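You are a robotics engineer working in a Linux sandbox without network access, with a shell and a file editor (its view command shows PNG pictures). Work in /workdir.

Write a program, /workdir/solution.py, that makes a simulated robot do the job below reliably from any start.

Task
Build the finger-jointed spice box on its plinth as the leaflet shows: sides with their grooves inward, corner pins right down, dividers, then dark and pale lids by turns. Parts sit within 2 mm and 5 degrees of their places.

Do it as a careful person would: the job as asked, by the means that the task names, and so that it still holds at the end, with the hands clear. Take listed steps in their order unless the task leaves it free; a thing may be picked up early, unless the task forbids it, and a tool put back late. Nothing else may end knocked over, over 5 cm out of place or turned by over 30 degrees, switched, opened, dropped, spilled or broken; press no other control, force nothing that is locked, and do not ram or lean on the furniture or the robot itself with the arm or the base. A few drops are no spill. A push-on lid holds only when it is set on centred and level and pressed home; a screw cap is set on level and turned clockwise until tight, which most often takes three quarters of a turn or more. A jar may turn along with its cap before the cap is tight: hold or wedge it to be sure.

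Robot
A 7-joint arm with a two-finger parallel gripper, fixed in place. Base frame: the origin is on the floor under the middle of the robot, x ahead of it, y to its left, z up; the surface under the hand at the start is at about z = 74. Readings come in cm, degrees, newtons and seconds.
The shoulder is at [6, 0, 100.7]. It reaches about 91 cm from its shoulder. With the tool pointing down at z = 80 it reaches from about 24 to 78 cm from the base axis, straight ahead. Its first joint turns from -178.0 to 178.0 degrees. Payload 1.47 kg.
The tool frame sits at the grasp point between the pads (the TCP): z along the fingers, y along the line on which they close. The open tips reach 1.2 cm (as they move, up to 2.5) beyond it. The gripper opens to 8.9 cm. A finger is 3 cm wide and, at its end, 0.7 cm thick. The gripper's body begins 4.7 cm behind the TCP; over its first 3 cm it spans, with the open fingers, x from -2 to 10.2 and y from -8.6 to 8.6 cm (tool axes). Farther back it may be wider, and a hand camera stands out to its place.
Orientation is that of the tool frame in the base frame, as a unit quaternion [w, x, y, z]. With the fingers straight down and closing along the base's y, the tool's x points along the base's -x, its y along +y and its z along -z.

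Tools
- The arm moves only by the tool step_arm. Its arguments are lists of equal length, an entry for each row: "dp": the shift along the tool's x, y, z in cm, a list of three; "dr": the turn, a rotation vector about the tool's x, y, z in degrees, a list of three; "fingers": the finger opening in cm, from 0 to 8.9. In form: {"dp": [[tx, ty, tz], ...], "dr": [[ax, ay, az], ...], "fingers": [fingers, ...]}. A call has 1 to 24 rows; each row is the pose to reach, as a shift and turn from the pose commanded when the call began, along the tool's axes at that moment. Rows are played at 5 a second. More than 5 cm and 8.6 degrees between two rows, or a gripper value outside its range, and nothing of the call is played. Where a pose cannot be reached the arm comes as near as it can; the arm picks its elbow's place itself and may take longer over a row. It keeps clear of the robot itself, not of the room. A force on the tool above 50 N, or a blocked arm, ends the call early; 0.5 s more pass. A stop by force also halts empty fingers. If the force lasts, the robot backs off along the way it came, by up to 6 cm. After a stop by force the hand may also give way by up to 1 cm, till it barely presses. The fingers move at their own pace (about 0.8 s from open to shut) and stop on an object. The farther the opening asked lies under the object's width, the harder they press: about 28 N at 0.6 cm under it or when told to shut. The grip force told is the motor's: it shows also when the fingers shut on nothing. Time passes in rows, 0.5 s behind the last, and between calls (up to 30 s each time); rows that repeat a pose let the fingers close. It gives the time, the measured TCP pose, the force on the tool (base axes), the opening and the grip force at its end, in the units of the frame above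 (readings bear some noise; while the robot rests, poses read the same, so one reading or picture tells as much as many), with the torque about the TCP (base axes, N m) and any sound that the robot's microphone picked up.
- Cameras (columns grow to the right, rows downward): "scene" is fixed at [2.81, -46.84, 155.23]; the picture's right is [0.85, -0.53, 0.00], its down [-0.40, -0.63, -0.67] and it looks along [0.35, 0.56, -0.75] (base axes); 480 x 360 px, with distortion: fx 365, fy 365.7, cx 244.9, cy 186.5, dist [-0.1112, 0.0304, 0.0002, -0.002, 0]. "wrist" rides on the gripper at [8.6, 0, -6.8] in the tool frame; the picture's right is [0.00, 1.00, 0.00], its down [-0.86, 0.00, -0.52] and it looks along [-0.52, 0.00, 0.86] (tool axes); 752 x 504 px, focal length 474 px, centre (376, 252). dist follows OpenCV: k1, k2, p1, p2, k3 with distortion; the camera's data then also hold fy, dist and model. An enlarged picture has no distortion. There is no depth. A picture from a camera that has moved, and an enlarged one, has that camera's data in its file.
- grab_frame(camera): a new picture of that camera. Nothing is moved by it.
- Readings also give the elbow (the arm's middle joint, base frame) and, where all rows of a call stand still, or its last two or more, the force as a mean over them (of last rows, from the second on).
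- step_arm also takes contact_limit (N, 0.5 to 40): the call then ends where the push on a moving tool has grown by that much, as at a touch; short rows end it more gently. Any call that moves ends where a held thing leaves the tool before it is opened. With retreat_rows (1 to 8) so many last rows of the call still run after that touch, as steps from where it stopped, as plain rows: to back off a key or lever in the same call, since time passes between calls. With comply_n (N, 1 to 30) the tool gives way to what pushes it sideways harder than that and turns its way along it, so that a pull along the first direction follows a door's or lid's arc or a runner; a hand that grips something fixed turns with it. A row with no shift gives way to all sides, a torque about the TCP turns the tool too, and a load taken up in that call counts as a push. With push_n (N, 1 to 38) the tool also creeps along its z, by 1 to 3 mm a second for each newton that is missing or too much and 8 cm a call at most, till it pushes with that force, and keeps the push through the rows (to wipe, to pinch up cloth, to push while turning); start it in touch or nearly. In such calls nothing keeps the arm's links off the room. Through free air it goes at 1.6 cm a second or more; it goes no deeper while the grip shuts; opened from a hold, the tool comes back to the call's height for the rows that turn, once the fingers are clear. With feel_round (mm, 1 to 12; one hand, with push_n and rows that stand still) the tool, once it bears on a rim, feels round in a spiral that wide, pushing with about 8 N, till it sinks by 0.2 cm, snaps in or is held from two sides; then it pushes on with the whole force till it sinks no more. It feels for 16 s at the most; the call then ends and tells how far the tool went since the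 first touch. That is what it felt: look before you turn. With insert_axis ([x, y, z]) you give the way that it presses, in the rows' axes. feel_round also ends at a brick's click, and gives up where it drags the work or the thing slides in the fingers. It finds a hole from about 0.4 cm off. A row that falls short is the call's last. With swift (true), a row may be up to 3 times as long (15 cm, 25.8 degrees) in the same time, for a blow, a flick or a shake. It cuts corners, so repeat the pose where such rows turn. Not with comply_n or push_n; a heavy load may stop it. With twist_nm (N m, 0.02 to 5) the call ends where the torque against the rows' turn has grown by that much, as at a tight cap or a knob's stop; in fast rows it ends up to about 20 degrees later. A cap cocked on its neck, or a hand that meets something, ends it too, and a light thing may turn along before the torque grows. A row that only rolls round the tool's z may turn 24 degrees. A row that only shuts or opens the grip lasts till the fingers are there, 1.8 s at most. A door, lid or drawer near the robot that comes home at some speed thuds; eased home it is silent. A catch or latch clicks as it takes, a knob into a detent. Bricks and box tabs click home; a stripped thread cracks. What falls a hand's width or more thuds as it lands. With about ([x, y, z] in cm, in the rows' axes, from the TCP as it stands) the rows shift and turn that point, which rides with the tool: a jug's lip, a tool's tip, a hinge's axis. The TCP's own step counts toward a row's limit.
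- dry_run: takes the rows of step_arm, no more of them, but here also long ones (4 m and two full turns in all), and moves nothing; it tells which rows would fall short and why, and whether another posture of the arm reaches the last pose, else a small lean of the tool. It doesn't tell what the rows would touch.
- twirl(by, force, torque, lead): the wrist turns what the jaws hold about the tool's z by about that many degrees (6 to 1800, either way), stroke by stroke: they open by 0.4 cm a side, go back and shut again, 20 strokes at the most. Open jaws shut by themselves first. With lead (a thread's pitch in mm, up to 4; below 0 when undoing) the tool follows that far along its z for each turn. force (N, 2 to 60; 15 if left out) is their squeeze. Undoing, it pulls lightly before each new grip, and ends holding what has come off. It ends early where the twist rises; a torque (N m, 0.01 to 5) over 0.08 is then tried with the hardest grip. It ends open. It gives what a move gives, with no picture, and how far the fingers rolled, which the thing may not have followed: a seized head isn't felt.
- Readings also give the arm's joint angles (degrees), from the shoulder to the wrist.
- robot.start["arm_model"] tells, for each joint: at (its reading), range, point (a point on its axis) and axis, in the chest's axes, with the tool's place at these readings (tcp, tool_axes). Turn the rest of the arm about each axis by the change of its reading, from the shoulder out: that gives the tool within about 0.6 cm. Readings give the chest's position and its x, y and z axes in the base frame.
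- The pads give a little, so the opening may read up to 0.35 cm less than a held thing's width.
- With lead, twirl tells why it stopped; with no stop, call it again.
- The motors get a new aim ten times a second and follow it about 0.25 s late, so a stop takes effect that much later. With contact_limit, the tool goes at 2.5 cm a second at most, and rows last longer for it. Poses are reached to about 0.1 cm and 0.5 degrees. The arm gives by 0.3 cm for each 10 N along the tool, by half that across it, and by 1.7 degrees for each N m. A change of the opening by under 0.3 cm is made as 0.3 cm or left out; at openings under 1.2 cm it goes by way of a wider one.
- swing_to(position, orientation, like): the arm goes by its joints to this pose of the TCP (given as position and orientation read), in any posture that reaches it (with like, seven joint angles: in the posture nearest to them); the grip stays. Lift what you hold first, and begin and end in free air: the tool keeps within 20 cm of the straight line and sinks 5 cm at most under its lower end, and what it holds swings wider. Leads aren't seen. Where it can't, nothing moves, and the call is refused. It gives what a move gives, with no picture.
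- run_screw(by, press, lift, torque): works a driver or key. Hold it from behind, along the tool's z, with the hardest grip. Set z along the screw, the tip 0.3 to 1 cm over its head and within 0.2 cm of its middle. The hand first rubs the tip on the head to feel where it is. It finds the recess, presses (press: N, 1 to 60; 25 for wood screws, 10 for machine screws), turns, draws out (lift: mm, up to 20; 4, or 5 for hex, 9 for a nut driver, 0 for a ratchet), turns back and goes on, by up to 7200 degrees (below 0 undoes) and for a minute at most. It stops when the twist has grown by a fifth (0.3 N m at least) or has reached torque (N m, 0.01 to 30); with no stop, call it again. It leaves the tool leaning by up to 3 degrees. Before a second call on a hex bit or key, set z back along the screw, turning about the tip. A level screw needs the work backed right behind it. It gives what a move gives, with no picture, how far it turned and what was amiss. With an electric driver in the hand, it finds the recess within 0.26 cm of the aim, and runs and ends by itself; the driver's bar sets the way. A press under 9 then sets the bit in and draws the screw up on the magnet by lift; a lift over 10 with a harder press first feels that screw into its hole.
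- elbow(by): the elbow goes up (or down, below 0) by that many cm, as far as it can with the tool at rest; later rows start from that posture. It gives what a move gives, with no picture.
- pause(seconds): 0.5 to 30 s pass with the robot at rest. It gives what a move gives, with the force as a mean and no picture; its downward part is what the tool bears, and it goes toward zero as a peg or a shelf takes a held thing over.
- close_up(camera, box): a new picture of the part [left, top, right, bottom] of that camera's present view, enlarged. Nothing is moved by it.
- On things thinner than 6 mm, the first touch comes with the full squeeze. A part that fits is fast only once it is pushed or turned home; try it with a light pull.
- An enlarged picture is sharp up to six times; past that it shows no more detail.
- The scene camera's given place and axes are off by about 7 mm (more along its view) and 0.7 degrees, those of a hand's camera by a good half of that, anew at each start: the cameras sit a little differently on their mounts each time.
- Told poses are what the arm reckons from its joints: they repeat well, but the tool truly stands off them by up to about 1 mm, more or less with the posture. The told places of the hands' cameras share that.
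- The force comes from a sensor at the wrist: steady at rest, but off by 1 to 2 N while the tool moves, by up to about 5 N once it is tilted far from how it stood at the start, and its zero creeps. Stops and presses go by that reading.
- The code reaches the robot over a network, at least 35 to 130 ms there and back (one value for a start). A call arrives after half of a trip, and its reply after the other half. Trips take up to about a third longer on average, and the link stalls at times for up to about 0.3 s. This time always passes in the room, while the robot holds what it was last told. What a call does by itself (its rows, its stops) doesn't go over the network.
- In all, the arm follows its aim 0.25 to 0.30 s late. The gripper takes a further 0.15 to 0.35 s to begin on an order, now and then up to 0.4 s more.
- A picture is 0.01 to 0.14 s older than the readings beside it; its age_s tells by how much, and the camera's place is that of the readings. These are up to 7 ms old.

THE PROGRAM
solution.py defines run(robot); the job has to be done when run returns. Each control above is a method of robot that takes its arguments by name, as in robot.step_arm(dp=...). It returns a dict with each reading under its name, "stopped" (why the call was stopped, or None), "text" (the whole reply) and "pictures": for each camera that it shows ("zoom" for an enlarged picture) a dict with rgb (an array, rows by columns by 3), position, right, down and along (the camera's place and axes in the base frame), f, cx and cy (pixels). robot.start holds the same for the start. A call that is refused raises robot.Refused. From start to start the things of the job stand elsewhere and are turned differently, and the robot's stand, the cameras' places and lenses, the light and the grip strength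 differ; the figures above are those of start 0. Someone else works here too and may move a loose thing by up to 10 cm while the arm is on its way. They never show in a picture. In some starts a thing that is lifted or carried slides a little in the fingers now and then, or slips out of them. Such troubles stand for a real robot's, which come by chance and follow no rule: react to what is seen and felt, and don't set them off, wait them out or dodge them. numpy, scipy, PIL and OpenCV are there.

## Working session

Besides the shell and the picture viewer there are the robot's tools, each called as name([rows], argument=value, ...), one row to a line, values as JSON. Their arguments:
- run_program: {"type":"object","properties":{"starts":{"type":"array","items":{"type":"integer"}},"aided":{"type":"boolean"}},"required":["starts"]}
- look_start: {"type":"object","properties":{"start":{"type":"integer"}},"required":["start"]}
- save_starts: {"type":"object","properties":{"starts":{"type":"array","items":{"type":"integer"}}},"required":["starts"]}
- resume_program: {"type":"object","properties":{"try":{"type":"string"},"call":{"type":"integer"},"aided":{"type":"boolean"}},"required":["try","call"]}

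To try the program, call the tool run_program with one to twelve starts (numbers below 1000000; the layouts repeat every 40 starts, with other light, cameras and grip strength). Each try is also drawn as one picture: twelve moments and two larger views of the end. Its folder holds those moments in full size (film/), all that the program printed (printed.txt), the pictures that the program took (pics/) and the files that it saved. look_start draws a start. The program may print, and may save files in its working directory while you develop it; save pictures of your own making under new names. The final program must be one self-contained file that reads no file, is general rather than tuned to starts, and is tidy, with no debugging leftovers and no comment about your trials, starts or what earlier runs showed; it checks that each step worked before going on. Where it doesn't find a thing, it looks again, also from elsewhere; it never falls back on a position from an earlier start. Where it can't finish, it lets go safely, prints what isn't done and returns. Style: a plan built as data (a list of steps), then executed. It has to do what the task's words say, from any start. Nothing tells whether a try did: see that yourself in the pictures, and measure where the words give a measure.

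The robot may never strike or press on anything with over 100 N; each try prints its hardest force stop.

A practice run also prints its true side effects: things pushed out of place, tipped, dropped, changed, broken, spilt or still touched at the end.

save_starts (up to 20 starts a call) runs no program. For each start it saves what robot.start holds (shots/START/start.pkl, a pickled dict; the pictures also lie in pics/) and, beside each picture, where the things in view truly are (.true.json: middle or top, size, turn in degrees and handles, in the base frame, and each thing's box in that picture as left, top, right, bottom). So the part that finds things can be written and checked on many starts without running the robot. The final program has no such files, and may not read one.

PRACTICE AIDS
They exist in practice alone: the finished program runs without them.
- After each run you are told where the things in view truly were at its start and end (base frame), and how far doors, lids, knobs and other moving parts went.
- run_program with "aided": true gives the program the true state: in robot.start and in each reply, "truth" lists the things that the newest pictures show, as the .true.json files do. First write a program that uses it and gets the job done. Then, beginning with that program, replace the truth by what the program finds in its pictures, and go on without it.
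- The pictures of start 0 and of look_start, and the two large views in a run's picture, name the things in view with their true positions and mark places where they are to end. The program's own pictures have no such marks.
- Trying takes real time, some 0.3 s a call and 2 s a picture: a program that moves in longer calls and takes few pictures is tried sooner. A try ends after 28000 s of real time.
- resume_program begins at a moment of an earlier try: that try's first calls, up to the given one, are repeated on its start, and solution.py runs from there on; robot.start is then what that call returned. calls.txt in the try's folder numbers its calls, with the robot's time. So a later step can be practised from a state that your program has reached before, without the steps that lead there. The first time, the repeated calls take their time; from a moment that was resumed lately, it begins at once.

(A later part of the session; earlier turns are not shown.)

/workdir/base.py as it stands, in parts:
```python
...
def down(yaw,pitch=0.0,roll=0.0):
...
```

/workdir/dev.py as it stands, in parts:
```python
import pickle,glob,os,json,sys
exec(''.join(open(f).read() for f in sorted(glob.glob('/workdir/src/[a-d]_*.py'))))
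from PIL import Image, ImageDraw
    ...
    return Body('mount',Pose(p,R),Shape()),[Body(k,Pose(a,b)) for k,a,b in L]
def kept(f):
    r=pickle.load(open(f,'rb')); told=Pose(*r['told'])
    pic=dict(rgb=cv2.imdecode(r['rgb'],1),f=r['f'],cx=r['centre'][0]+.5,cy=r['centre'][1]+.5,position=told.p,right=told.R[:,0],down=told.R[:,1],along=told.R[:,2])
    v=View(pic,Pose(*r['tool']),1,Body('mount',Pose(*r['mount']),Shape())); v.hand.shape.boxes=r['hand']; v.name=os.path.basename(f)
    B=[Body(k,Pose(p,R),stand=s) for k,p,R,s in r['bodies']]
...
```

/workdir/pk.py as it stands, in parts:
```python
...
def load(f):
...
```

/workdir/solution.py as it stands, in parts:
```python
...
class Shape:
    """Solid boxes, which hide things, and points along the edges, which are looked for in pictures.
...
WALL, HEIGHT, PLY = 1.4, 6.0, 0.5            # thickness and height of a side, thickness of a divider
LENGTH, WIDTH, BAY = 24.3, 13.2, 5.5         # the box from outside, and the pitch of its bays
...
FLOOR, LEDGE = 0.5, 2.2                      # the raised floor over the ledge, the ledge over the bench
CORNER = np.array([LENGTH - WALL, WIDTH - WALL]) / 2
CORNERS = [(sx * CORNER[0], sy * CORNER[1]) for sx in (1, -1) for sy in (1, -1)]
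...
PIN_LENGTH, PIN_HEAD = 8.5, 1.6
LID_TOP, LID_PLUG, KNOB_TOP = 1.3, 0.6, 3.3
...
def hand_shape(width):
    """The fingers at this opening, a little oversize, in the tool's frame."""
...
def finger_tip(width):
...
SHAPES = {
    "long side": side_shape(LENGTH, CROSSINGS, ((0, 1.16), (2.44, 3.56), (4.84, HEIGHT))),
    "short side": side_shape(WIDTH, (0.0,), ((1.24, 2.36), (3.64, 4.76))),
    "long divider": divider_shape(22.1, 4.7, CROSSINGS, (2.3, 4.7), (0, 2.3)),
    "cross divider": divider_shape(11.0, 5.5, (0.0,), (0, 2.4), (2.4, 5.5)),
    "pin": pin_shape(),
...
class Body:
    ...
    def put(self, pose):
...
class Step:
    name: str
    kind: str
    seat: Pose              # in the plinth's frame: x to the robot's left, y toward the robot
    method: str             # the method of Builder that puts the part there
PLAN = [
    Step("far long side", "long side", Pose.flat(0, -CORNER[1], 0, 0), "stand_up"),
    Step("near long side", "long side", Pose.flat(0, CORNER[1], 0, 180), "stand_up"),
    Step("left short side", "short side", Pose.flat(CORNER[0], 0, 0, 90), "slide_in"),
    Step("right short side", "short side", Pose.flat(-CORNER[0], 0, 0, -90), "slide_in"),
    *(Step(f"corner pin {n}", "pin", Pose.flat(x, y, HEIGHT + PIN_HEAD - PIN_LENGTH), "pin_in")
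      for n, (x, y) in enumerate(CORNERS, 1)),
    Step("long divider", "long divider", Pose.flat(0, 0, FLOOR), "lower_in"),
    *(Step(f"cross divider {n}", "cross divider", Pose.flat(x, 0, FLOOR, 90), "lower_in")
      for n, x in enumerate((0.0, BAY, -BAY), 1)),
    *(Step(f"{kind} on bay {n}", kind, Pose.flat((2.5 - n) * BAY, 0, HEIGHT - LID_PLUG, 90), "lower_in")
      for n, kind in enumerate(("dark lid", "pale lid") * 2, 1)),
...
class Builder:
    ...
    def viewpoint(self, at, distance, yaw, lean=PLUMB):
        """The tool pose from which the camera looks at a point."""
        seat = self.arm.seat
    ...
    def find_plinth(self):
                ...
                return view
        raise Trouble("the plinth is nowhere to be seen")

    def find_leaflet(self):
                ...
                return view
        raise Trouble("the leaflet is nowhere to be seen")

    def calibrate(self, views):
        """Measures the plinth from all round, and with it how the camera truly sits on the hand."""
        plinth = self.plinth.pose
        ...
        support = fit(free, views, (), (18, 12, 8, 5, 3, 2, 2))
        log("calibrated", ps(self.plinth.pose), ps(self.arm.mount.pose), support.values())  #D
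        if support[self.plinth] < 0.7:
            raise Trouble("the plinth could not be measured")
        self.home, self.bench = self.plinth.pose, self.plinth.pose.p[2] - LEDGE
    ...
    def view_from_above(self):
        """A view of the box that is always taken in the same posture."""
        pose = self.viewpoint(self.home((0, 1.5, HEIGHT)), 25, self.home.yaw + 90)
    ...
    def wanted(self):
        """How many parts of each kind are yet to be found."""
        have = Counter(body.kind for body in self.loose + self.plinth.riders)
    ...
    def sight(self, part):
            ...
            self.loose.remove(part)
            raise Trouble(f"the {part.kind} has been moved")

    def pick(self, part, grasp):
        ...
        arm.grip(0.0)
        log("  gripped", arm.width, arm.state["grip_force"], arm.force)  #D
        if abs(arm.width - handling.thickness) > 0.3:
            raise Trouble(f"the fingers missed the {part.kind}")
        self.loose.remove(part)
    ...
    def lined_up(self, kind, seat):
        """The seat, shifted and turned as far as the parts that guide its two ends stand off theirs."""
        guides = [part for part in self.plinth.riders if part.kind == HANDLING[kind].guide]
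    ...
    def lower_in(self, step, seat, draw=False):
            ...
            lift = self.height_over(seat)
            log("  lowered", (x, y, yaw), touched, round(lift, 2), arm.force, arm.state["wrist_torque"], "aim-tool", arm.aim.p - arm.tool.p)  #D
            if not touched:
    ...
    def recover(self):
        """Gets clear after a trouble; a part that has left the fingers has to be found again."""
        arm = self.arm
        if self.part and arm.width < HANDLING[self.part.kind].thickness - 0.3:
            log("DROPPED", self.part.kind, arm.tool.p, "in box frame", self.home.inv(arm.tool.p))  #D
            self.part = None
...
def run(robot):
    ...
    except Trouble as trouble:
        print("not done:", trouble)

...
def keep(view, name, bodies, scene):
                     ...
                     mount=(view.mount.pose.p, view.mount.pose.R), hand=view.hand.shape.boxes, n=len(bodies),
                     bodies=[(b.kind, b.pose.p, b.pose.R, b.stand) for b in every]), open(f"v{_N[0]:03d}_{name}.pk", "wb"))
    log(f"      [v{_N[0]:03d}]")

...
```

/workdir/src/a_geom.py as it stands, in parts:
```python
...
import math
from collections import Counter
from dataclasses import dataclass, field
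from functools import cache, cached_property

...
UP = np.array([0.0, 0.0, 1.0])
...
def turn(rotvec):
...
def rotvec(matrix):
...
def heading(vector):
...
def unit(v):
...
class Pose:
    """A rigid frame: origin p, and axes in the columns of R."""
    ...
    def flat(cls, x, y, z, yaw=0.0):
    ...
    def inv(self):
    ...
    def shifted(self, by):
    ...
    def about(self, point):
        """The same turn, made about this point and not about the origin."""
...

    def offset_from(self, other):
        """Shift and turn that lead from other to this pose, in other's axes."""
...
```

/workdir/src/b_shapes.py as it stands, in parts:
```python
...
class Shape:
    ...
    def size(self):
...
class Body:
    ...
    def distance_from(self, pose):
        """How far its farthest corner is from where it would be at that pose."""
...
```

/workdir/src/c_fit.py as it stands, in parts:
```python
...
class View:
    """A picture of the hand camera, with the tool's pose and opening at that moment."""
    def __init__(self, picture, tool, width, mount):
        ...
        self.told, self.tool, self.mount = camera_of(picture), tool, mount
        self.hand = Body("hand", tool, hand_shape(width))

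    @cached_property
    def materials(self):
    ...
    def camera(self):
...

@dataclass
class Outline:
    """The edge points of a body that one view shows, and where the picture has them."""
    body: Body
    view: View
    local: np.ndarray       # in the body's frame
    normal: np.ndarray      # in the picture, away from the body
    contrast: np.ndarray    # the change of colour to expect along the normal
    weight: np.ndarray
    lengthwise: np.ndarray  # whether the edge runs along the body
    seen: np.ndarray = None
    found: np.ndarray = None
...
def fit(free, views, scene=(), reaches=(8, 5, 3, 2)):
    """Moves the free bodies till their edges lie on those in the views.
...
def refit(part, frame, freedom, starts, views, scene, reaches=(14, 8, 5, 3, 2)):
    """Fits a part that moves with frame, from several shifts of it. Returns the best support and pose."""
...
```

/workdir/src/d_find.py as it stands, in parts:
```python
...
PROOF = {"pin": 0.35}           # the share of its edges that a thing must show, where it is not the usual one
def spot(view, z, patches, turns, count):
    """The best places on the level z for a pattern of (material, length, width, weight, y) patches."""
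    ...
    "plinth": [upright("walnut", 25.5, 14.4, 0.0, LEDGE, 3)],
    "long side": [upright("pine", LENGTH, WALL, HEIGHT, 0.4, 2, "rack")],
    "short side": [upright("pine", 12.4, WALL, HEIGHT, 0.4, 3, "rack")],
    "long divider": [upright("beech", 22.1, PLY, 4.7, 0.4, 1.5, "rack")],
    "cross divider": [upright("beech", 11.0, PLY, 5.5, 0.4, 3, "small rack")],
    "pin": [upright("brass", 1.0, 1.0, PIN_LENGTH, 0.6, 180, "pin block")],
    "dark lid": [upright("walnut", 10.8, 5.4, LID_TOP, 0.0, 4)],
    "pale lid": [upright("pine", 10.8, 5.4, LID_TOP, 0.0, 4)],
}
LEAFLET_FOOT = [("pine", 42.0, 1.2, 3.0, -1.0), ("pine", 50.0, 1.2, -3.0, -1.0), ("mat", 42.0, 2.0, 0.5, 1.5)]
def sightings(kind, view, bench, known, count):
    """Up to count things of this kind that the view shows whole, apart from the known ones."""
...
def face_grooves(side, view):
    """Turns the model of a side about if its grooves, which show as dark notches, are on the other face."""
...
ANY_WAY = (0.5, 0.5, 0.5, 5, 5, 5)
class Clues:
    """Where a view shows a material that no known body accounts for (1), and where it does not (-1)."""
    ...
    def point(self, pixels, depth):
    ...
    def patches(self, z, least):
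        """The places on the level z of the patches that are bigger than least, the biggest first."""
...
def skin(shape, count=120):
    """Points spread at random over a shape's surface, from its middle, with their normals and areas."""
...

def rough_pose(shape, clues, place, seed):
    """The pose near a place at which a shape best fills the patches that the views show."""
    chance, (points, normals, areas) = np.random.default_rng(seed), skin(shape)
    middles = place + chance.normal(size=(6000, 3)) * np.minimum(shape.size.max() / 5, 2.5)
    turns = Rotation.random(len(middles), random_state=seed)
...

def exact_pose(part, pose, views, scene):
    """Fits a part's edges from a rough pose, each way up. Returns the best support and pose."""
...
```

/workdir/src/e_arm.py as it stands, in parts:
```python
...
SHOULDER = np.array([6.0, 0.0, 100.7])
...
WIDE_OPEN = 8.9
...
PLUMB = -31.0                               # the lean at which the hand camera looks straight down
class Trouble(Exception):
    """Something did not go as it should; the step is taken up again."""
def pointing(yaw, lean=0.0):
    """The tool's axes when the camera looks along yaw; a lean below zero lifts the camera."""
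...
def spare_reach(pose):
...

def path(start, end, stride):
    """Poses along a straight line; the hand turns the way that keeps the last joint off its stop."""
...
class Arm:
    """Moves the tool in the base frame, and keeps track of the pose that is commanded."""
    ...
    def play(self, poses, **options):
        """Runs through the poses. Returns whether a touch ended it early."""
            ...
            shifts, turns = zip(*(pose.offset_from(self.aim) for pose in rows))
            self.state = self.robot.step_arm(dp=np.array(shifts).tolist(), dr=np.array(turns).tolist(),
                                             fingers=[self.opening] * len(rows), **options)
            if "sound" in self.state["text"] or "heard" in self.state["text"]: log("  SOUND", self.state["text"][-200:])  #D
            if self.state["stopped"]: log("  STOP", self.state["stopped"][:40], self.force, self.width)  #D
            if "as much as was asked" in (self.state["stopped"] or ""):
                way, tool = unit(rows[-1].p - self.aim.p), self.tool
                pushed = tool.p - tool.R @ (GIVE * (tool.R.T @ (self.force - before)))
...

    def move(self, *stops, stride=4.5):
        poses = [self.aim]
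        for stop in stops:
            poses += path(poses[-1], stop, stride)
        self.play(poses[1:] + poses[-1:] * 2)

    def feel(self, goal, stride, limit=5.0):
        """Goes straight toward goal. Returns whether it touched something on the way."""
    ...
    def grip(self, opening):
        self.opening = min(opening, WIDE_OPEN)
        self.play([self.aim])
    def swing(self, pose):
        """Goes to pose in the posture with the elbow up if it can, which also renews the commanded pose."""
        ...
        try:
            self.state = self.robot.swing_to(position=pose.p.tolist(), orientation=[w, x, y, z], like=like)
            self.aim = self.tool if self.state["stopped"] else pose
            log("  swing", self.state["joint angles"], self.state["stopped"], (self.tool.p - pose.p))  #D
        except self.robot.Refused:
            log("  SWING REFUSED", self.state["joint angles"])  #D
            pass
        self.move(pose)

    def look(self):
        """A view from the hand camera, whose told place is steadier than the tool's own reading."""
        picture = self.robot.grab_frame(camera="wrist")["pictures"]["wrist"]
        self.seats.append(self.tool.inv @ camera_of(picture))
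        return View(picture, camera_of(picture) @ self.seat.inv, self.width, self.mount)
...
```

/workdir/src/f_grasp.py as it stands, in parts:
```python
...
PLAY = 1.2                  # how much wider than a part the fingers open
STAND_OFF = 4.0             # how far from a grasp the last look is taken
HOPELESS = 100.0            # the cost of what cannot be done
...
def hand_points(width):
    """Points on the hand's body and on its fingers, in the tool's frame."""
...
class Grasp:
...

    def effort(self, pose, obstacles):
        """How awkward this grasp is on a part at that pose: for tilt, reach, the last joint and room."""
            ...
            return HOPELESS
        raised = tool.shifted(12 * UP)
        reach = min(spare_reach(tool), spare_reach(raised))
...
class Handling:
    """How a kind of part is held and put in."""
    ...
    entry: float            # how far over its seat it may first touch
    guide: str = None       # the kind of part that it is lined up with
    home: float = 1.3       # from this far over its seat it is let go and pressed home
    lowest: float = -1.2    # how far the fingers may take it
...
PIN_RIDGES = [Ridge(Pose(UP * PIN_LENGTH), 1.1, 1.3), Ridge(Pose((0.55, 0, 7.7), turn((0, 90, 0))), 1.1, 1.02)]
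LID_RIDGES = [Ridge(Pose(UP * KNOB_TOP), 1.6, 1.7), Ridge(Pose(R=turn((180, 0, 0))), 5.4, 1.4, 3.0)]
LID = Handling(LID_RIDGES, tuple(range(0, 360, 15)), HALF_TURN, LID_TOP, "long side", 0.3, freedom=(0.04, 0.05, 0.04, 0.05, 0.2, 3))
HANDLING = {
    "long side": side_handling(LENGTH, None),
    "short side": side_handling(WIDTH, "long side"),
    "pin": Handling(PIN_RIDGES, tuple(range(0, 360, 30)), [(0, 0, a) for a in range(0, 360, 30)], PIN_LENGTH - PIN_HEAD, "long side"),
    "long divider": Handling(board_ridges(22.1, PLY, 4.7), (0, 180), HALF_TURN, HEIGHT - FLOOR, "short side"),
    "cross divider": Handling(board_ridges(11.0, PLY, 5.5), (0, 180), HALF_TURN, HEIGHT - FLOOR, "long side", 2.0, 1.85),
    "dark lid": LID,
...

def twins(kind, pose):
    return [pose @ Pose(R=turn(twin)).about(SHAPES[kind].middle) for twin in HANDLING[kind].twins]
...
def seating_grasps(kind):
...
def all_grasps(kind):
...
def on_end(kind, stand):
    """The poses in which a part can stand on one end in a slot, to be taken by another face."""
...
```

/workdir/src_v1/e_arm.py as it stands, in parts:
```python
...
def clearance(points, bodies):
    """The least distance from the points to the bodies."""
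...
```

```bash
cd /workdir && cat > src/g_survey.py <<'E'


# ---------------------------------------------------------------- the plan

@dataclass(eq=False)
class Step:
    name: str
    kind: str
    seat: Pose              # in the plinth's frame: x to the robot's left, y toward the robot
    method: str             # the method of Builder that puts the part there


EASE = 0.04                 # the long sides stand this far out, till the pins draw them in
PLAN = [
    Step("far long side", "long side", Pose.flat(0, -CORNER[1] - EASE, 0, 0), "slide_in"),
    Step("near long side", "long side", Pose.flat(0, CORNER[1] + EASE, 0, 180), "slide_in"),
    Step("left short side", "short side", Pose.flat(CORNER[0], 0, 0, 90), "slide_in"),
    Step("right short side", "short side", Pose.flat(-CORNER[0], 0, 0, -90), "slide_in"),
    *(Step(f"corner pin {n}", "pin", Pose.flat(x, y, HEIGHT + PIN_HEAD - PIN_LENGTH), "lower_in")
      for n, (x, y) in enumerate(CORNERS, 1)),
    Step("long divider", "long divider", Pose.flat(0, 0, FLOOR), "lower_in"),
    *(Step(f"cross divider {n}", "cross divider", Pose.flat(x, 0, FLOOR, 90), "lower_in")
      for n, x in enumerate((0.0, BAY, -BAY), 1)),
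    *(Step(f"{kind} on bay {n}", kind, Pose.flat((2.5 - n) * BAY, 0, HEIGHT - LID_PLUG, 90), "lower_in")
      for n, kind in enumerate(("dark lid", "pale lid") * 2, 1)),
]


# ---------------------------------------------------------------- knowing where things are

OVERVIEW, CLOSE = 48.0, 30.0        # how far off the camera is to search and to measure
HEADROOM = 2.0                      # how high things are carried over others
SEARCH_PLACES = [(34, 0), (-28, 4), (-28, -12), (-20, 12), (34, 8), (-38, -18), (0, 4), (24, -10), (-42, 4), (44, -4)]


class Survey:
    """What is known of the workplace, and the looking that keeps it true."""

    def __init__(self, robot):
        self.arm = Arm(robot)
        self.bench = 74.0
        self.plinth = None                  # its riders are the parts in the box
        self.home = self.datum = None       # the plinth's pose, and what that reads as from straight above
        self.fixtures = [Body("robot", Pose(SHOULDER))]
        self.stands = {kind: [] for kind in HANDLING}
        self.loose = []                     # the parts that are waiting, where they were seen
        self.lost = []                      # the parts that have to be found again, where they are likeliest
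        self.part = self.hold = None        # the part in hand, and its pose in the tool's frame

    @property
    def scene(self):
        stands = [stand for each in self.stands.values() for stand in each if stand.kind != "mat"]
        return [self.plinth] + self.plinth.riders + self.fixtures + stands + self.loose

    def obstacles(self, but=None):
        return [body for body in self.scene if body is not but] + [Body("bench", Pose(self.bench * UP))]

    # ------------------------------------------------------------ moving about

    def raised(self, tool):
        """The tool's pose, lifted till the hand and what it holds are over all parts."""
        tops = [body.pose(body.shape.corners)[:, 2].max() for body in self.loose + self.lost + self.plinth.riders]
        points = np.vstack(hand_points(WIDE_OPEN / 2) + ((self.hold(self.part.shape.corners),) if self.part else ()))
        return tool.shifted(UP * max(max(tops + [self.bench + 9.5]) + HEADROOM - tool(points)[:, 2].min(), 0))

    def rise(self):
        self.arm.move(within_reach(self.raised(self.arm.aim), 0.5), stride=3.0)

    def travel(self, goal):
        """Goes to the nearest free pose over goal, passing in front of the leaflet."""
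        def in_front(pose):
            return [pose.shifted(-self.home.R[:, 1] * y) for y in [self.home.inv(pose.p)[1]] if y < -2]

        start, end = self.raised(self.arm.aim), self.raised(goal)
        route = self.arm.route([start, *in_front(start), *in_front(end), end], 4.2)
        first = len(path(self.arm.aim, start, 4.2))
        self.arm.play(route[:first] + [within_reach(self.raised(pose), 0.5) for pose in route[first:]])

    def viewpoint(self, at, distance, yaw, lean=PLUMB):
        """The tool pose from which the camera looks at a point."""
        seat, axes = self.arm.seat, pointing(yaw, lean)
        return Pose(at - axes @ (seat.p + distance * seat.R[:, 2]), axes)

    def overview(self, at, yaw):
        arm = self.arm
        arm.opening = WIDE_OPEN
        arm.move(within_reach(arm.aim.shifted(UP * max(self.bench + OVERVIEW - 11 - arm.aim.p[2], 0)), 2))
        arm.swing(within_reach(self.viewpoint((at[0], at[1], self.bench), OVERVIEW, yaw), 3))
        return arm.look()

    def view_from_above(self):
        """A view of the box that is always taken in the same posture."""
        pose = self.viewpoint(self.home((0, 1.5, HEIGHT)), 25, self.home.yaw + 90)
        self.arm.opening = WIDE_OPEN
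        self.travel(pose)
        self.arm.swing(pose)
        return self.arm.look()

    def views_around(self, at):
        """Three views of a point, from directions that are as far apart as the room allows."""
        poses = [self.viewpoint(at, CLOSE, yaw, lean) for yaw in range(0, 360, 20) for lean in (0, -15, -45, -60)]
        hand, obstacles = Grasp(Pose(), WIDE_OPEN - PLAY, 0), self.obstacles()
        costs = np.array([hand.effort(pose, obstacles, 0) for pose in poses])
        ways, chosen = np.array([pose.R @ self.arm.seat.R[:, 2] for pose in poses]), [-UP]
        views = []
        for _ in range(3):
            best = np.argmax(np.linalg.norm(ways[:, None] - chosen, axis=2).min(1) - costs / 40)
            if costs[best] < HOPELESS:
                chosen.append(ways[best])
                self.travel(poses[best])
                self.arm.swing(self.arm.aim)
                views.append(self.arm.look())
        return views

    # ------------------------------------------------------------ the plinth and the leaflet

    def find_plinth(self):
        self.arm.look()
        for azimuth in (35, 0, 70, -35, 105, -70):
            view = self.overview(SHOULDER + turn((0, 0, azimuth)) @ (46, 0, 0), azimuth + 180)
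            for plinth in sightings("plinth", view, self.bench, [], 1):
                if plinth.pose.inv(SHOULDER)[1] < 0:
                    plinth.pose = plinth.pose @ Pose.flat(0, 0, 0, 180)
                self.plinth = plinth
                return view
        raise Trouble("the plinth is nowhere to be seen")

    def find_leaflet(self):
        plinth = self.plinth.pose
        for aside in (0, 12, -12):
            view = self.overview(plinth((aside, -12, 0)), plinth.yaw + 90)
            for pose in spot(view, self.bench, LEAFLET_FOOT, plinth.yaw + np.arange(-24, 25, 2), 1):
                self.fixtures[1:] = [Body("leaflet", pose)]
                return view
        raise Trouble("the leaflet is nowhere to be seen")

    def calibrate(self):
        """Measures the plinth from all round, and with it how the camera truly sits on the hand."""
        views = [self.find_plinth(), self.find_leaflet()]
        plinth = self.plinth.pose
        for yaw, lean, distance in ((90, PLUMB, 26), (0, 0, 26), (180, 0, 26), (180, PLUMB, 26), (90, -5, 24)):
            self.arm.move(self.viewpoint(plinth.p, distance, plinth.yaw + yaw, lean))
            views.append(self.arm.look())
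        free = {self.plinth: (1, 1, 1, 0, 0, 2), self.arm.mount: (0.3, 0.3, 0.4, 0.4, 0.4, 0.4)}
        support = fit(free, views, (), (18, 12, 8, 5, 3, 2, 2))
        log("calibrated", ps(self.plinth.pose), ps(self.arm.mount.pose), support.values())  #D
        if support[self.plinth] < 0.7:
            raise Trouble("the plinth could not be measured")
        self.home, self.bench = self.plinth.pose, self.plinth.pose.p[2] - LEDGE
        fit({self.plinth: (0.2, 0.2, 0.2, 0, 0, 0.3)}, [self.view_from_above()], (), (5, 3, 2, 2))
        self.datum = self.plinth.pose

    # ------------------------------------------------------------ the parts

    def wanted(self):
        """How many parts of each kind are yet to be found."""
        return Counter(step.kind for step in PLAN) - Counter(body.kind for body in self.loose + self.plinth.riders)

    def search(self, kinds):
        """Looks over the bench till all parts of these kinds are found: first as they stand, then in any attitude."""
        for thorough, (x, y) in itertools.product((False, True), SEARCH_PLACES):
            if not any(self.wanted()[kind] for kind in kinds):
                break
            view = self.overview(self.home((x, y, 0)), self.home.yaw + 90)
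            keep(view, "search", [], self.scene)  #D
            for kind, count in self.wanted().items():
                if thorough:
                    self.examine(kind, view, view.camera.p)
                    continue
                for part in sightings(kind, view, self.bench, self.scene, count):
                    if kind.endswith("side"):
                        face_grooves(part, view)
                    self.loose.append(part)
                    self.stands[kind].append(part.stand)
                    log("found", part.kind, part.pose.p, round(part.pose.yaw, 1))  #D

    def find_again(self, part):
        """Looks for a part round the place where it was last. It is forgotten if it is not there."""
        for aside in ((0, 0, 0), (8, 8, 0), (-8, 8, 0)):
            at = part.middle + self.home.R @ aside
            if self.examine(part.kind, self.overview(at, heading(SHOULDER - at)), part.middle, part.pose):
                break
        self.lost.remove(part)

    def examine(self, kind, top, near, likely=None):
        """Looks all round the patches of a part's colour in the view top, till one proves to be the part."""
        shape = SHAPES[kind]
        material, least = shape.box_material[0], 0.3 if kind == "pin" else 2.0
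        clue = Clues(top, material, self.scene)
        lines = list(zip(clue.patches(self.bench, least), clue.patches(self.bench + 9, least)))
        lines = sorted(lines, key=lambda line: np.linalg.norm(line[0] - near))[:2]
        if likely:
            lines.insert(bool(lines and np.linalg.norm((lines[0][0] - near)[:2]) < 12), (near - 2 * UP, near + 6 * UP))
        for low, high in lines:
            at = 0.75 * low + 0.25 * high
            views = [top] + self.views_around(at + UP * max(near[2] - at[2], 0) * bool(likely))
            keep_all(views, "examine", kind, (low, high), likely, self)  #D
            part = identify(kind, views, self.scene, (low, high), likely)
            if part:
                log("found again", kind, ps(part.pose))  #D
                self.loose.append(part)
                return True
        return False

    def sight(self, part, views, reaches):
        """Measures a loose part anew. Returns whether it is still there."""
        support, pose = refit(part, Pose(part.middle), (0.3, 0.3, 0.03, 0.3, 0.3, 1), [np.zeros(3)], views, self.scene, reaches)
        log("  sight", round(support, 2), *pose.offset_from(part.pose))  #D
        if support > PROOF.get(part.kind, 0.65):
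            part.pose = pose
        keep(views[-1], "sight", [part], self.scene)  #D
        return part.pose is pose

    def lose(self, part):
        for group in (self.loose, self.plinth.riders):
            if part in group:
                group.remove(part)
        self.lost.append(part)
E
cat > src/h_job.py <<'E'


# ---------------------------------------------------------------- doing it

NUDGES = [(0, 0, 0), (0, 0, 0), (0, 0.1, 0), (0, -0.1, 0), (0.1, 0, 0), (-0.1, 0, 0), (0, 0, 0.7), (0, 0, -0.7)]
REGRIP = 6.0                # the cost of putting a part down to take it anew
PATIENCE = 12               # how many troubles a step may bring


class Builder(Survey):
    def __init__(self, robot):
        super().__init__(robot)
        self.placed = {}                    # the part of each step that is done
        self.grasp = self.origin = None     # how the part in hand is held, and where it was taken
        self.tried = []                     # the tool poses that this step has gone for

    # ------------------------------------------------------------ choosing

    def efforts(self, part, pose, grasps):
        """For each grasp, its effort on a part at this pose, and the twin of the pose at which that is least."""
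        obstacles, poses = self.obstacles(part), twins(part.kind, pose)
        table = np.array([[grasp.effort(twin, obstacles) + 4 * sum(map((twin @ grasp.pose).is_near, self.tried))
                           for grasp in grasps] for twin in poses])
        return table.min(0), [poses[k] for k in table.argmin(0)]

    def rests(self, kind, tall):
        """The poses in which a part can be put down: upright in a free stand, or else on end in a slot."""
        def free(stands):
            return [stand for stand in stands if all(stand is not part.stand for part in self.loose)]

        poses = [stand.pose @ Pose.flat(0, 0, 0, yaw) for stand in free(self.stands[kind]) for yaw in (0, 180)]
        slots = free(self.stands["long side" if kind.endswith("lid") else kind])
        return poses + [pose for slot in slots if tall and kind != "pin" for pose in on_end(kind, slot)]

    def choose(self, step):
        """The next move for a step: the part, its pose, the grasp, and its seat or a rest on the way there."""
        parts = [part for part in self.loose if part.kind == step.kind]
        parts = [part for part in parts if not part.stand] or parts
        if not parts:
            raise Trouble(f"no {step.kind} is to be seen")
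        grasps, lift = seating_grasps(step.kind), max(HANDLING[step.kind].lowest, 0) * UP
        seating, seats = self.efforts(parts[0], (self.home @ step.seat).shifted(lift), grasps)
        seating, moves = seating + [grasp.cost for grasp in grasps], []
        for part in parts:
            costs, poses = self.efforts(part, part.pose, grasps)
            k = np.argmin(costs + seating)
            moves.append(Move(costs[k] + seating[k], part, poses[k], grasps[k], self.home.inv @ seats[k].shifted(-lift), True))
        best = min(moves, key=lambda move: move.cost)
        if best.cost > 2 * REGRIP and not best.part.stand:
            best = min(best, self.detour(best.part, seating), key=lambda move: move.cost)
        log("choice", round(best.cost, 1), best.final, ps(best.pose), "grasp", ps(best.grasp.pose), best.grasp.width, "goal", ps(best.goal))  #D
        if best.cost >= HOPELESS:
            raise Trouble(f"the {step.kind} cannot be taken as it lies")
        return best

    def detour(self, part, seating):
        """The first move of the easiest way by rests to a grasp that can seat the part."""
        rests, grasps = self.rests(part.kind, True), all_grasps(part.kind)
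        costs, poses = zip(*(self.efforts(part, pose, grasps) for pose in [part.pose] + rests))
        hops = np.array(costs)[:, None] + np.array(costs[1:]) + [grasp.cost + REGRIP for grasp in grasps]
        left = np.array([(self.efforts(part, rest, seating_grasps(part.kind))[0] + seating).min() for rest in rests])
        for _ in range(2):
            left = np.minimum(left, (hops[1:].min(2) + left).min(1))
        total = hops[0] + left[:, None]
        rest, k = np.unravel_index(total.argmin(), total.shape)
        return Move(total[rest, k], part, poses[0][k], grasps[k], poses[1 + rest][k], False)

    # ------------------------------------------------------------ picking up and putting down

    def take(self, part, grasp):
        """Closes the fingers on a part, looking at it twice on the way."""
        arm, back = self.arm, Pose(-STAND_OFF * UP)
        arm.opening = grasp.width + 3.0
        self.travel(part.pose @ grasp.pose @ back)
        arm.swing(arm.aim)
        views = [arm.look()]
        self.sight(part, views, (14, 8, 5, 3, 2))
        arm.opening = grasp.width + PLAY
        arm.move(part.pose @ grasp.pose @ back)
        if not self.sight(part, views + [arm.look()], (4, 3, 2)):
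            self.lose(part)
            raise Trouble(f"the {part.kind} has been moved")
        arm.move(part.pose @ grasp.pose @ back)
        if part.stand:
            part.stand.pose = part.pose
        self.lose(part)
        if arm.feel(part.pose @ grasp.pose, 0.5, 4.0):
            raise Trouble(f"the fingers met something at the {part.kind}")
        arm.grip(0.0)
        log("  gripped", arm.width, arm.state["grip_force"], arm.force)  #D
        if abs(arm.width - grasp.width) > 0.3:
            raise Trouble(f"the fingers missed the {part.kind}")
        view = arm.look()
        keep(view, "gripped", [part], self.scene)  #D
        shift, tilt = view.tool.offset_from(part.pose @ grasp.pose)
        self.hold = (grasp.pose @ Pose(shift * (1, 0, 1), turn(tilt * (0, 1, 0)))).inv       # the pads square it up
        self.part, self.grasp, self.origin, part.stand = self.lost.pop(), grasp, part.pose, None

    def let_go(self):
        """Opens the fingers and draws them back. Returns the part."""
        arm, part = self.arm, self.part
        part.pose, self.part = arm.tool @ self.hold, None
        arm.grip(self.grasp.width + PLAY)
        arm.move(arm.aim @ Pose(-STAND_OFF * UP), stride=1.5)
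        return part

    def put_down(self, pose):
        """Lowers the part till it rests, feeling for the mouth of its stand. Returns whether it went in."""
        arm, lift = self.arm, 3.5
        across = pose.R[:, self.part.shape.size.argmin()] * (1, 1, 0)
        self.travel(pose @ self.hold.inv)
        for aside in (0, 0.1, -0.1, 0.2, -0.2, 0.3, -0.3, 0.4, -0.4, 0.55, -0.55):
            tool = (pose @ self.hold.inv).shifted(aside * across)
            arm.move(tool.shifted((lift + 0.4) * UP))
            arm.feel(tool.shifted(-0.8 * UP), 0.12, 2.5)
            lift = arm.tool.p[2] - tool.p[2]
            log("  put down", aside, lift, arm.force, arm.width)  #D
            if lift < 0.9:
                return True
        return False

    def put_back(self):
        """Frees the hand of a part that could not be put in, upright in a stand if it can."""
        def effort(pose):
            return self.grasp.effort(pose, self.obstacles()) + 5 * (pose is self.origin)

        self.put_down(min(self.rests(self.part.kind, False) + [self.origin], key=effort))
        self.lose(self.let_go())

    # ------------------------------------------------------------ putting in

    def measure_hold(self):
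        """Measures the part in the fingers, which may have slid down, and the box in one picture."""
        view, part = self.arm.look(), self.part
        part.pose, freedom = view.tool @ self.hold, HANDLING[part.kind].freedom
        pads = Pose.flat(*view.tool((0, 0, 1.5)), heading(view.tool.R[:, 1]) - 90)
        if freedom[2]:
            firm = refit(part, pads, freedom, [np.zeros(3)], [view], self.scene, (6, 3, 2))
            slid = refit(part, pads, freedom, np.outer(np.arange(0.2, 1.7, 0.1), -UP), [view], self.scene, (4, 2))
            log("  firm, slid", firm[0], slid[0], slid[1].p[2] - part.pose.p[2])  #D
            part.pose = (slid if slid[0] > firm[0] + 0.15 else firm)[1]
        self.plinth.put(self.home)
        free = {self.plinth: (0.08, 0.08, 0.05, 0, 0, 0.1), Body("frame", pads, Shape(), riders=[part]): freedom}
        support = fit(free, [view], self.scene, (5, 3, 2))
        log("  hold", round(support[part], 2), *part.pose.offset_from(view.tool @ self.hold), "box", round(support[self.plinth], 2), *self.plinth.pose.offset_from(self.home))  #D
        keep(view, "hold", [part, self.plinth] + self.plinth.riders, self.scene)  #D
        self.hold = view.tool.inv @ part.pose

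    def tool_for(self, seat, lift=0.0):
        return (self.plinth.pose @ seat @ self.hold.inv).shifted(lift * UP)

    def height_over(self, seat):
        return self.arm.tool.p[2] - self.tool_for(seat).p[2]

    def lined_up(self, kind, seat):
        """The seat, shifted and turned as far as the parts that guide its two ends stand off theirs."""
        guides = [step for step in self.placed if step.kind == HANDLING[kind].guide]
        if not guides:
            return seat
        half, offsets = SHAPES[kind].size[0] / 2, []
        for end in seat([(half, 0, 0), (-half, 0, 0)]) * (1, 1, 0) + HEIGHT * UP:
            guide = min(guides, key=lambda step: np.linalg.norm(step.seat.p - end))
            offsets.append(seat.R.T @ ((self.plinth.pose.inv @ self.placed[guide].pose @ guide.seat.inv)(end) - end))
        x, y, _ = np.mean(offsets, 0)
        log("  lined up", *offsets)  #D
        return seat @ Pose.flat(x, y, 0, math.degrees((offsets[0][1] - offsets[1][1]) / (2 * half)))

    def slide_in(self, seat):
        """Stands a side on the edge of the ledge and slides it inward, its fingers between the others'."""
        arm = self.arm
        seat = seat @ Pose((seat.inv(self.lined_up(self.part.kind, seat).p)[0], 0, 0))
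        if self.part.distance_from(self.home @ seat) < WALL + 1:
            self.measure_hold()
            arm.feel(self.tool_for(seat, self.height_over(seat)), 0.12, 8.0)
            return
        outside = seat @ Pose((0, -WALL - 0.25, 0))
        self.rise()
        self.travel(self.tool_for(outside))
        for lift in (HEIGHT + 1.5, 1.5):
            self.measure_hold()
            arm.move(self.tool_for(outside, self.height_over(outside)))
            if arm.feel(self.tool_for(outside, lift), 0.5):
                raise Trouble("the side met something on its way down")
        self.measure_hold()
        touched = arm.feel(self.tool_for(outside, -0.5), 0.1, 3.0)
        lift = self.height_over(outside) - 0.03
        log("  ledge", touched, lift, arm.force, "aim-tool", arm.aim.p - arm.tool.p)  #D
        if not touched or lift > 1.2:
            raise Trouble("the side does not stand on the ledge")
        arm.move(self.tool_for(outside, lift))
        touched = arm.feel(self.tool_for(seat, lift), 0.12, 8.0)
        log("  slid", touched, arm.force, arm.tool.p - self.tool_for(seat).p)  #D
        if np.linalg.norm(arm.tool.p - self.tool_for(seat, lift).p) > 0.3:
            arm.move(self.tool_for(outside, lift + 0.05), stride=0.4)
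            raise Trouble("the side does not slide in")

    def lower_in(self, seat):
        """Enters a part where the sides truly stand, and lowers it toward the place where it belongs."""
        arm, handling = self.arm, HANDLING[self.part.kind]
        mouth, entry, lowest = self.lined_up(self.part.kind, seat), handling.entry, handling.lowest
        self.rise()
        self.travel(self.tool_for(mouth))
        self.measure_hold()
        for x, y, yaw in NUDGES:
            top, foot = (pose @ Pose.flat(x, y, 0, yaw) for pose in (mouth, seat))
            arm.move(self.tool_for(top, entry + 1.8), stride=2.0)
            self.measure_hold()
            arm.move(self.tool_for(top, entry + 1.2))
            legs = ((top, entry - 1.0, 0.12, handling.touch), (foot, np.clip(entry - 1.2, lowest, max(lowest, 1.2)), 0.25, 8),
                    (foot, lowest, 0.12, 8))
            touched = any(arm.feel(self.tool_for(pose, lift), stride, max(limit, handling.touch)) for pose, lift, stride, limit in legs)
            log("  lowered", (x, y, yaw), touched, self.height_over(seat), arm.force, arm.state["wrist_torque"], "aim-tool", arm.aim.p - arm.tool.p)  #D
            if self.height_over(seat) < handling.home:
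                return
        raise Trouble(f"the {self.part.kind} does not go in")

    def pressed_home(self, part):
        """Presses on a part with the shut fingers. Returns whether it is then right down."""
        arm, axes = self.arm, pointing(heading(self.arm.aim.R[:, 1]) - 90)
        tool = Pose(part.pose(part.shape.size * UP) - finger_tip(0) * axes[:, 2], axes)
        over = tool.shifted(UP * (max(HANDLING[part.kind].lowest, 0) + 1.5))
        arm.move(arm.aim.shifted(UP * max(over.p[2] - arm.aim.p[2], 0)), over)
        arm.grip(0.0)
        touched = arm.feel(tool.shifted(-0.5 * UP), 0.2, 12.0)
        log("  pressed", touched, arm.aim.p[2] - tool.p[2], arm.tool.p[2] - tool.p[2], arm.force)  #D
        return touched and abs(arm.aim.p[2] - tool.p[2]) < 0.25

    def inspect_sides(self):
        """Measures where the sides truly stand. One that is off its seat, and not yet pinned, is to be done again."""
        view, sides = self.view_from_above(), {step: part for step, part in self.placed.items() if step.kind.endswith("side")}
        self.plinth.put(self.datum)
        for side in reversed(sides.values()):
            side.pose = refit(side, side.pose, (0.5, 0.5, 0, 0, 0, 2), [np.zeros(3)], [view], self.scene, (8, 5, 3, 2))[1]
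        support = fit({side: (0.1, 0.1, 0, 0, 0, 0.3) for side in sides.values()}, [view], self.scene, (4, 3, 2))
        keep(view, "inspect", [self.plinth] + self.plinth.riders, self.scene)  #D
        for s, p in sides.items(): log("    ", p.kind, round(support[p], 2), *(lambda q: ((q.p - s.seat.p)[:2], rotvec(q.R @ s.seat.R.T)[2]))(self.plinth.pose.inv @ p.pose))  #D
        pinned = len(sides) < len(self.placed)
        for step, side in sides.items():
            off = min(side.distance_from(twin) for twin in twins(side.kind, self.datum @ step.seat))
            if not pinned and (support[side] < 0.6 or off > 0.35):
                self.lose(self.placed.pop(step))
        if self.lost:
            raise Trouble("a side stands off its place")

    # ------------------------------------------------------------ the steps

    def advance(self, step):
        """Moves a part for this step once: to its seat, or to a rest where it can be taken better."""
        if self.part:
            self.put_back()
        while self.lost:
            self.find_again(self.lost[0])
        self.search([step.kind])
        move = self.choose(step)
        part, goal = move.part, self.home @ move.goal if move.final else move.goal
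        part.pose = move.pose
        self.tried += [move.pose @ move.grasp.pose, goal @ move.grasp.pose]
        self.take(part, move.grasp)
        if not move.final:
            self.rise()
            if not self.put_down(goal):
                raise Trouble(f"the {step.kind} does not go into its stand")
            self.lose(self.let_go())
            return
        getattr(self, step.method)(move.goal)
        self.lose(self.let_go())
        part.pose = self.plinth.pose @ move.goal
        if step.method == "lower_in" and not self.pressed_home(part):
            raise Trouble(f"the {step.kind} is not right down")
        self.placed[step] = part
        self.plinth.riders.append(self.lost.pop())
        self.tried.clear()
        self.rise()
        if step.kind in ("long side", "short side", "pin"):
            self.inspect_sides()

    def recover(self):
        """Gets clear after a trouble. A part that has left the fingers is likeliest to be right under them."""
        arm, part = self.arm, self.part
        arm.wait(1.5)
        if part and arm.width < self.grasp.width - 0.3:
            log("DROPPED", part.kind, arm.tool.p, "in box frame", self.home.inv(arm.tool.p))  #D
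            pose = arm.tool @ self.hold
            part.pose, self.part = pose.shifted(UP * (self.bench + 0.4 - pose(part.shape.corners)[:, 2].min())), None
            self.lose(part)
            del self.tried[-2:]
        elif not part and arm.opening == 0:
            arm.grip(arm.width + PLAY)
        self.rise()

    def build(self):
        """Works through the plan. Returns the steps that are not done."""
        moves = Counter()
        while (steps := [step for step in PLAN if step not in self.placed]) and moves[steps[0]] < PATIENCE:
            log("==", steps[0].name, self.arm.state["t"])  #D
            dump(self)  #D
            moves[steps[0]] += 1
            try:
                self.advance(steps[0])
            except Trouble as trouble:
                print(f"{steps[0].name}: {trouble}")
                log("TROUBLE", trouble)  #D
                with suppress(Trouble):
                    self.recover()
        return steps


def run(robot):
    builder, undone = Builder(robot), PLAN
    try:
        builder.calibrate()
        builder.search(HANDLING)
        undone = builder.build()
        if builder.part:
            builder.put_back()
        builder.view_from_above()
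    except Trouble as trouble:
        print(trouble)
    print("not done: " + ", ".join(step.name for step in undone) if undone else "the box is built")
E
python3 - <<'E'
import re
def sub(f,a,b):
    s=open(f).read(); assert s.count(a)==1,(f,a,s.count(a)); open(f,'w').write(s.replace(a,b))
sub('src/a_geom.py','from collections import Counter\n','from collections import Counter\nfrom contextlib import suppress\n')
sub('src/a_geom.py','''    def offset_from(self, other):''','''    def is_near(self, other):
        return np.linalg.norm(self.p - other.p) < 3 and np.linalg.norm(self.R - other.R) < 0.3

    def offset_from(self, other):''')
sub('src/e_arm.py','''def path(start''','''def within_reach(pose, spare):
    """The pose, drawn in toward the robot as far as need be."""
    inward = 0.25 * unit((SHOULDER - pose.p) * (1, 1, 0))
    return next((near for near in (pose.shifted(k * inward) for k in range(200)) if spare_reach(near) > spare), pose)


def path(start''')
sub('src/e_arm.py','''    def move(self, *stops, stride=4.5):
        poses = [self.aim]
        for stop in stops:
            poses += path(poses[-1], stop, stride)
        self.play(poses[1:] + poses[-1:] * 2)
''','''    def route(self, stops, stride):
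        """The poses on the way through the stops, ending with a short rest."""
        poses = [self.aim]
        for stop in stops:
            poses += path(poses[-1], stop, stride)
        return poses[1:] + poses[-1:] * 2

    def move(self, *stops, stride=4.5):
        self.play(self.route(stops, stride))

    def wait(self, seconds):
        self.state = self.robot.pause(seconds=seconds)
''')
sub('src/e_arm.py','''            self.state = self.robot.step_arm(dp=np.array(shifts).tolist(), dr=np.array(turns).tolist(),
                                             fingers=[self.opening] * len(rows), **options)
''','''            try:
                self.state = self.robot.step_arm(dp=np.array(shifts).tolist(), dr=np.array(turns).tolist(),
                                                 fingers=[min(self.opening, WIDE_OPEN)] * len(rows), **options)
            except self.robot.Refused as refusal:
                raise Trouble(str(refusal)) from refusal
''')
sub('src/e_arm.py','self.opening = min(opening, WIDE_OPEN)','self.opening = opening')
sub('src/e_arm.py','''        try:
            self.state = self.robot.swing_to(''','''        with suppress(self.robot.Refused):
            self.state = self.robot.swing_to(''')
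sub('src/e_arm.py','''        except self.robot.Refused:
            log("  SWING REFUSED", self.state["joint angles"])  #D
            pass
''','')
sub('src/e_arm.py','''            if "sound" in self.state["text"] or "heard" in self.state["text"]: log("  SOUND", self.state["text"][-200:])  #D''','''            if "heard" in self.state["text"]: log("  SOUND", self.state["text"].split("heard")[1][:40].replace("\\n", " "))  #D''')
sub('src/f_grasp.py','def effort(self, pose, obstacles):','def effort(self, pose, obstacles, lift=12.0):')
sub('src/f_grasp.py','tool.shifted(12 * UP)','tool.shifted(lift * UP)')
sub('src/f_grasp.py','''    home: float = 1.3 ''','''    touch: float = 3.5      # the force that tells that it has missed the way in
    home: float = 1.3 ''')
sub('src/f_grasp.py','''LID_TOP, "long side", 0.3, freedom''','''LID_TOP, "long side", home=0.3, freedom''')
sub('src/f_grasp.py','''"long side", 2.0, 1.85)''','''"long side", home=2.1, lowest=1.85)''')
sub('src/f_grasp.py','''Handling(PIN_RIDGES, tuple(range(0, 360, 30)), [(0, 0, a) for a in range(0, 360, 30)], PIN_LENGTH - PIN_HEAD, "long side")''','''Handling(PIN_RIDGES, (0,), [(0, 0, a) for a in range(0, 360, 30)], PIN_LENGTH - PIN_HEAD, "long side", 12.0)''')
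sub('src/f_grasp.py','''def twins(kind''','''@dataclass
class Move:
    cost: float
    part: Body
    pose: Pose              # the part's pose, or the twin of it that the grasp is meant for
    grasp: Grasp
    goal: Pose              # a seat in the plinth's frame if the move is final, else a rest
    final: bool


def twins(kind''')
sub('src/d_find.py','def rough_pose(shape, clues, place, seed):\n    """The pose near a place at','def rough_pose(shape, clues, line, seed):\n    """The pose near a line at')
sub('src/d_find.py','''    middles = place + chance.normal(size=(6000, 3)) * np.minimum(shape.size.max() / 5, 2.5)''','''    middles = np.linspace(*line, 8000) + chance.normal(size=(8000, 3)) * np.minimum(shape.size.max() / 8, 2.5)''')
s=open('src/d_find.py').read()
s=s[:s.index('def exact_pose')]+'''def exact_pose(kind, pose, views, scene):
    """Fits a part's edges from a rough pose, each way up. Returns the best support and pose."""
    results = []
    for flip in np.vstack([np.zeros(3), 180 * np.eye(3)]):
        trial = Body(kind, pose @ Pose(R=turn(flip)).about(SHAPES[kind].middle))
        results.append(refit(trial, Pose(trial.middle), ANY_WAY, [np.zeros(3)], views, scene, (12, 8, 5, 3, 2)))
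    return max(results, key=lambda result: result[0])


def identify(kind, views, scene, line, likely):
    """The part of this kind that the views show near a line, or at the likely pose; None if they show none."""
    shape = SHAPES[kind]
    clues = [Clues(view, shape.box_material[0], scene) for view in views]
    guesses = [rough_pose(shape, clues, line, seed) for seed in range(3)] + ([likely] if likely else [])
    results = sorted((exact_pose(kind, guess, views, scene) for guess in guesses), key=lambda result: -result[0])
    log("  identify", [round(r[0], 2) for r in results])  #D
    for support, pose in results:
        if support > PROOF.get(kind, 0.65) and clearance(pose(skin(shape)[0] + shape.middle), scene) > -0.6:
            if kind == "pin":
                pose = max((pose @ Pose.flat(0, 0, 0, spin) for spin in range(0, 360, 3)), key=lambda twin: twin.R[2, 0])
            return Body(kind, pose)
    return None
'''
open('src/d_find.py','w').write(s)
E
cat > devtail.py <<'E'


import pickle, time
np.set_printoptions(precision=2, suppress=True, linewidth=200)
_LOG = open("log.txt", "w"); _N = [0, 0]
def log(*a):
    print(*[round(float(x), 3) if isinstance(x, (float, np.floating)) else x for x in a], file=_LOG, flush=True)
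def ps(p): return f"{p.p} {rotvec(p.R).round(1)}"
def _view(view):
    return dict(rgb=cv2.imencode(".png", view.rgb)[1], f=view.f, centre=view.centre, told=(view.told.p, view.told.R), tool=(view.tool.p, view.tool.R),
                mount=(view.mount.pose.p, view.mount.pose.R), hand=view.hand.shape.boxes, truth=getattr(view, "truth", None))
def keep(view, name, bodies, scene):
    _N[0] += 1
    every = list(dict.fromkeys(list(bodies) + list(scene)))
    pickle.dump(dict(_view(view), n=len(bodies), bodies=[(b.kind, b.pose.p, b.pose.R) for b in every]), open(f"v{_N[0]:03d}_{name}.pk", "wb"))
    log(f"      [v{_N[0]:03d}]")
def keep_all(views, name, kind, line, likely, survey):
    _N[0] += 1
    pickle.dump(dict(views=[_view(v) for v in views], kind=kind, line=line, likely=likely and (likely.p, likely.R), bench=survey.bench,
                     bodies=[(b.kind, b.pose.p, b.pose.R) for b in survey.scene]), open(f"v{_N[0]:03d}_{name}.pk", "wb"))
    log(f"  examine {kind} {line[0]}      [v{_N[0]:03d}]")

import sys, types, base64, zlib
def _module():
    m = types.ModuleType(__name__); m.__dict__.update(_G); sys.modules[__name__] = m
_G = globals()
def dump(builder):
    _module(); arm = builder.arm; robot, state, placed = arm.robot, arm.state, builder.placed
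    arm.robot = arm.state = None; builder.placed = {PLAN.index(s): p for s, p in placed.items()}
    pickle.dump((state["t"], builder), open(f"state_{_N[1]:02d}.pk", "wb")); log(f"  (state {_N[1]})"); _N[1] += 1
    arm.robot, arm.state, builder.placed = robot, state, placed
def resumed(robot, blob):
    _module(); t, builder = pickle.loads(zlib.decompress(base64.b64decode(blob)))
    builder.arm.robot, builder.arm.state = robot, robot.start
    builder.placed = {PLAN[k]: p for k, p in builder.placed.items()}
    for b in builder.scene + builder.lost: b.shape = SHAPES[b.kind]
    log("RESUMED", t, robot.start["t"])
    return builder
E
cat > resumetail.py <<'E'

def run(robot):
    builder = resumed(robot, BLOB)
    print("undone", [s.name for s in builder.build()])
    builder.view_from_above()
E
cat > build.py <<'E'
import glob,sys,re,base64,zlib
src=''.join(open(f).read() for f in sorted(glob.glob('/workdir/src/[a-z]_*.py')))
if 'final' in sys.argv:
    src=''.join(l for l in src.splitlines(True) if not l.rstrip().endswith('#D'))
else:
    src+=open('/workdir/devtail.py').read()
    if 'resume' in sys.argv:   # build.py resume RUN N
        d=sorted(glob.glob(f'/workdir/runs/{sys.argv[2]}*'))[-1]; n=int(sys.argv[3])
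        blob=base64.b64encode(zlib.compress(open(f'{d}/state_{n:02d}.pk','rb').read())).decode()
        src+=f"\nBLOB={blob!r}\n"+open('/workdir/resumetail.py').read()
        t=[float(l.split()[-1]) for l in open(d+'/log.txt') if l.startswith('==')]
        calls=[l.split() for l in open(d+'/calls.txt') if l[0].isdigit()]
        print(d, 'call', [c for c in calls if float(c[1])<=t[n]+.04][-2:])
    for a in sys.argv:
        if a.endswith('.py') and a!=sys.argv[0]: src+=open(a).read()
open('/workdir/solution.py','w').write(src)
compile(src,'s','exec'); print(len(src.splitlines()),'lines')
E
python3 - <<'E'
s=open('/workdir/dev.py').read()
s=s.replace("src/[a-d]_*.py'))))","src/[a-z]_*.py'))))\ndef log(*a): print(*a)\ndef keep(*a): pass")
s=s[:s.index('def kept(f)')]+'''def _view(r,name=''):
    told=Pose(*r['told'])
    pic=dict(rgb=cv2.imdecode(r['rgb'],1),f=r['f'],cx=r['centre'][0]+.5,cy=r['centre'][1]+.5,position=told.p,right=told.R[:,0],down=told.R[:,1],along=told.R[:,2])
    v=View(pic,Pose(*r['tool']),1,Body('mount',Pose(*r['mount']),Shape())); v.hand.shape.boxes=r['hand']; v.name=name; v.truth=r.get('truth')
    return v
def kept(f):
    r=pickle.load(open(f,'rb')); B=[Body(b[0],Pose(b[1],b[2])) for b in r['bodies']]
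    return _view(r,os.path.basename(f)),B[:r['n']],B
def kept_all(f):
    r=pickle.load(open(f,'rb')); B=[Body(b[0],Pose(b[1],b[2])) for b in r['bodies']]
    return [_view(v,f[5:]) for v in r['views']],r['kind'],r['line'],r['likely'] and Pose(*r['likely']),B
def state(run,n):
    import types
    f=sorted(glob.glob(f'runs/{run}*'))[-1]+f'/state_{n:02d}.pk'
    class U(pickle.Unpickler):
        def find_class(s,m,n): return globals()[n] if n in globals() and not m.startswith(('numpy','scipy')) else super().find_class(m,n)
    t,b=U(open(f,'rb')).load(); b.placed={PLAN[k]:p for k,p in b.placed.items()}
    for x in b.scene+b.lost: x.shape=SHAPES[x.kind]
    return b
'''
open('/workdir/dev.py','w').write(s)
E
cat >> src/e_arm.py <<'E'
E
python3 - <<'E'
def sub(f,a,b):
    s=open(f).read(); assert s.count(a)==1,(f,a,s.count(a)); open(f,'w').write(s.replace(a,b))
sub('/workdir/src/e_arm.py','''        picture = self.robot.grab_frame(camera="wrist")["pictures"]["wrist"]
''','''        reply = self.robot.grab_frame(camera="wrist"); View.truth = reply.get("truth")  #D
        if False:  #D
         picture = self.robot.grab_frame(camera="wrist")["pictures"]["wrist"]
''')
sub('/workdir/src/e_arm.py','''        reply = self.robot.grab_frame(camera="wrist"); View.truth = reply.get("truth")  #D
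        if False:  #D
         picture = self.robot.grab_frame(camera="wrist")["pictures"]["wrist"]
''','''        reply = self.robot.grab_frame(camera="wrist")
        View.truth = reply.get("truth")  #D
        picture = reply["pictures"]["wrist"]
''')
sub('/workdir/src/c_fit.py','''        self.hand = Body("hand", tool, hand_shape(width))
''','''        self.hand = Body("hand", tool, hand_shape(width))
        self.truth = getattr(View, "truth", None)  #D
''')
E
python3 build.py
```

```text
1578 lines
```

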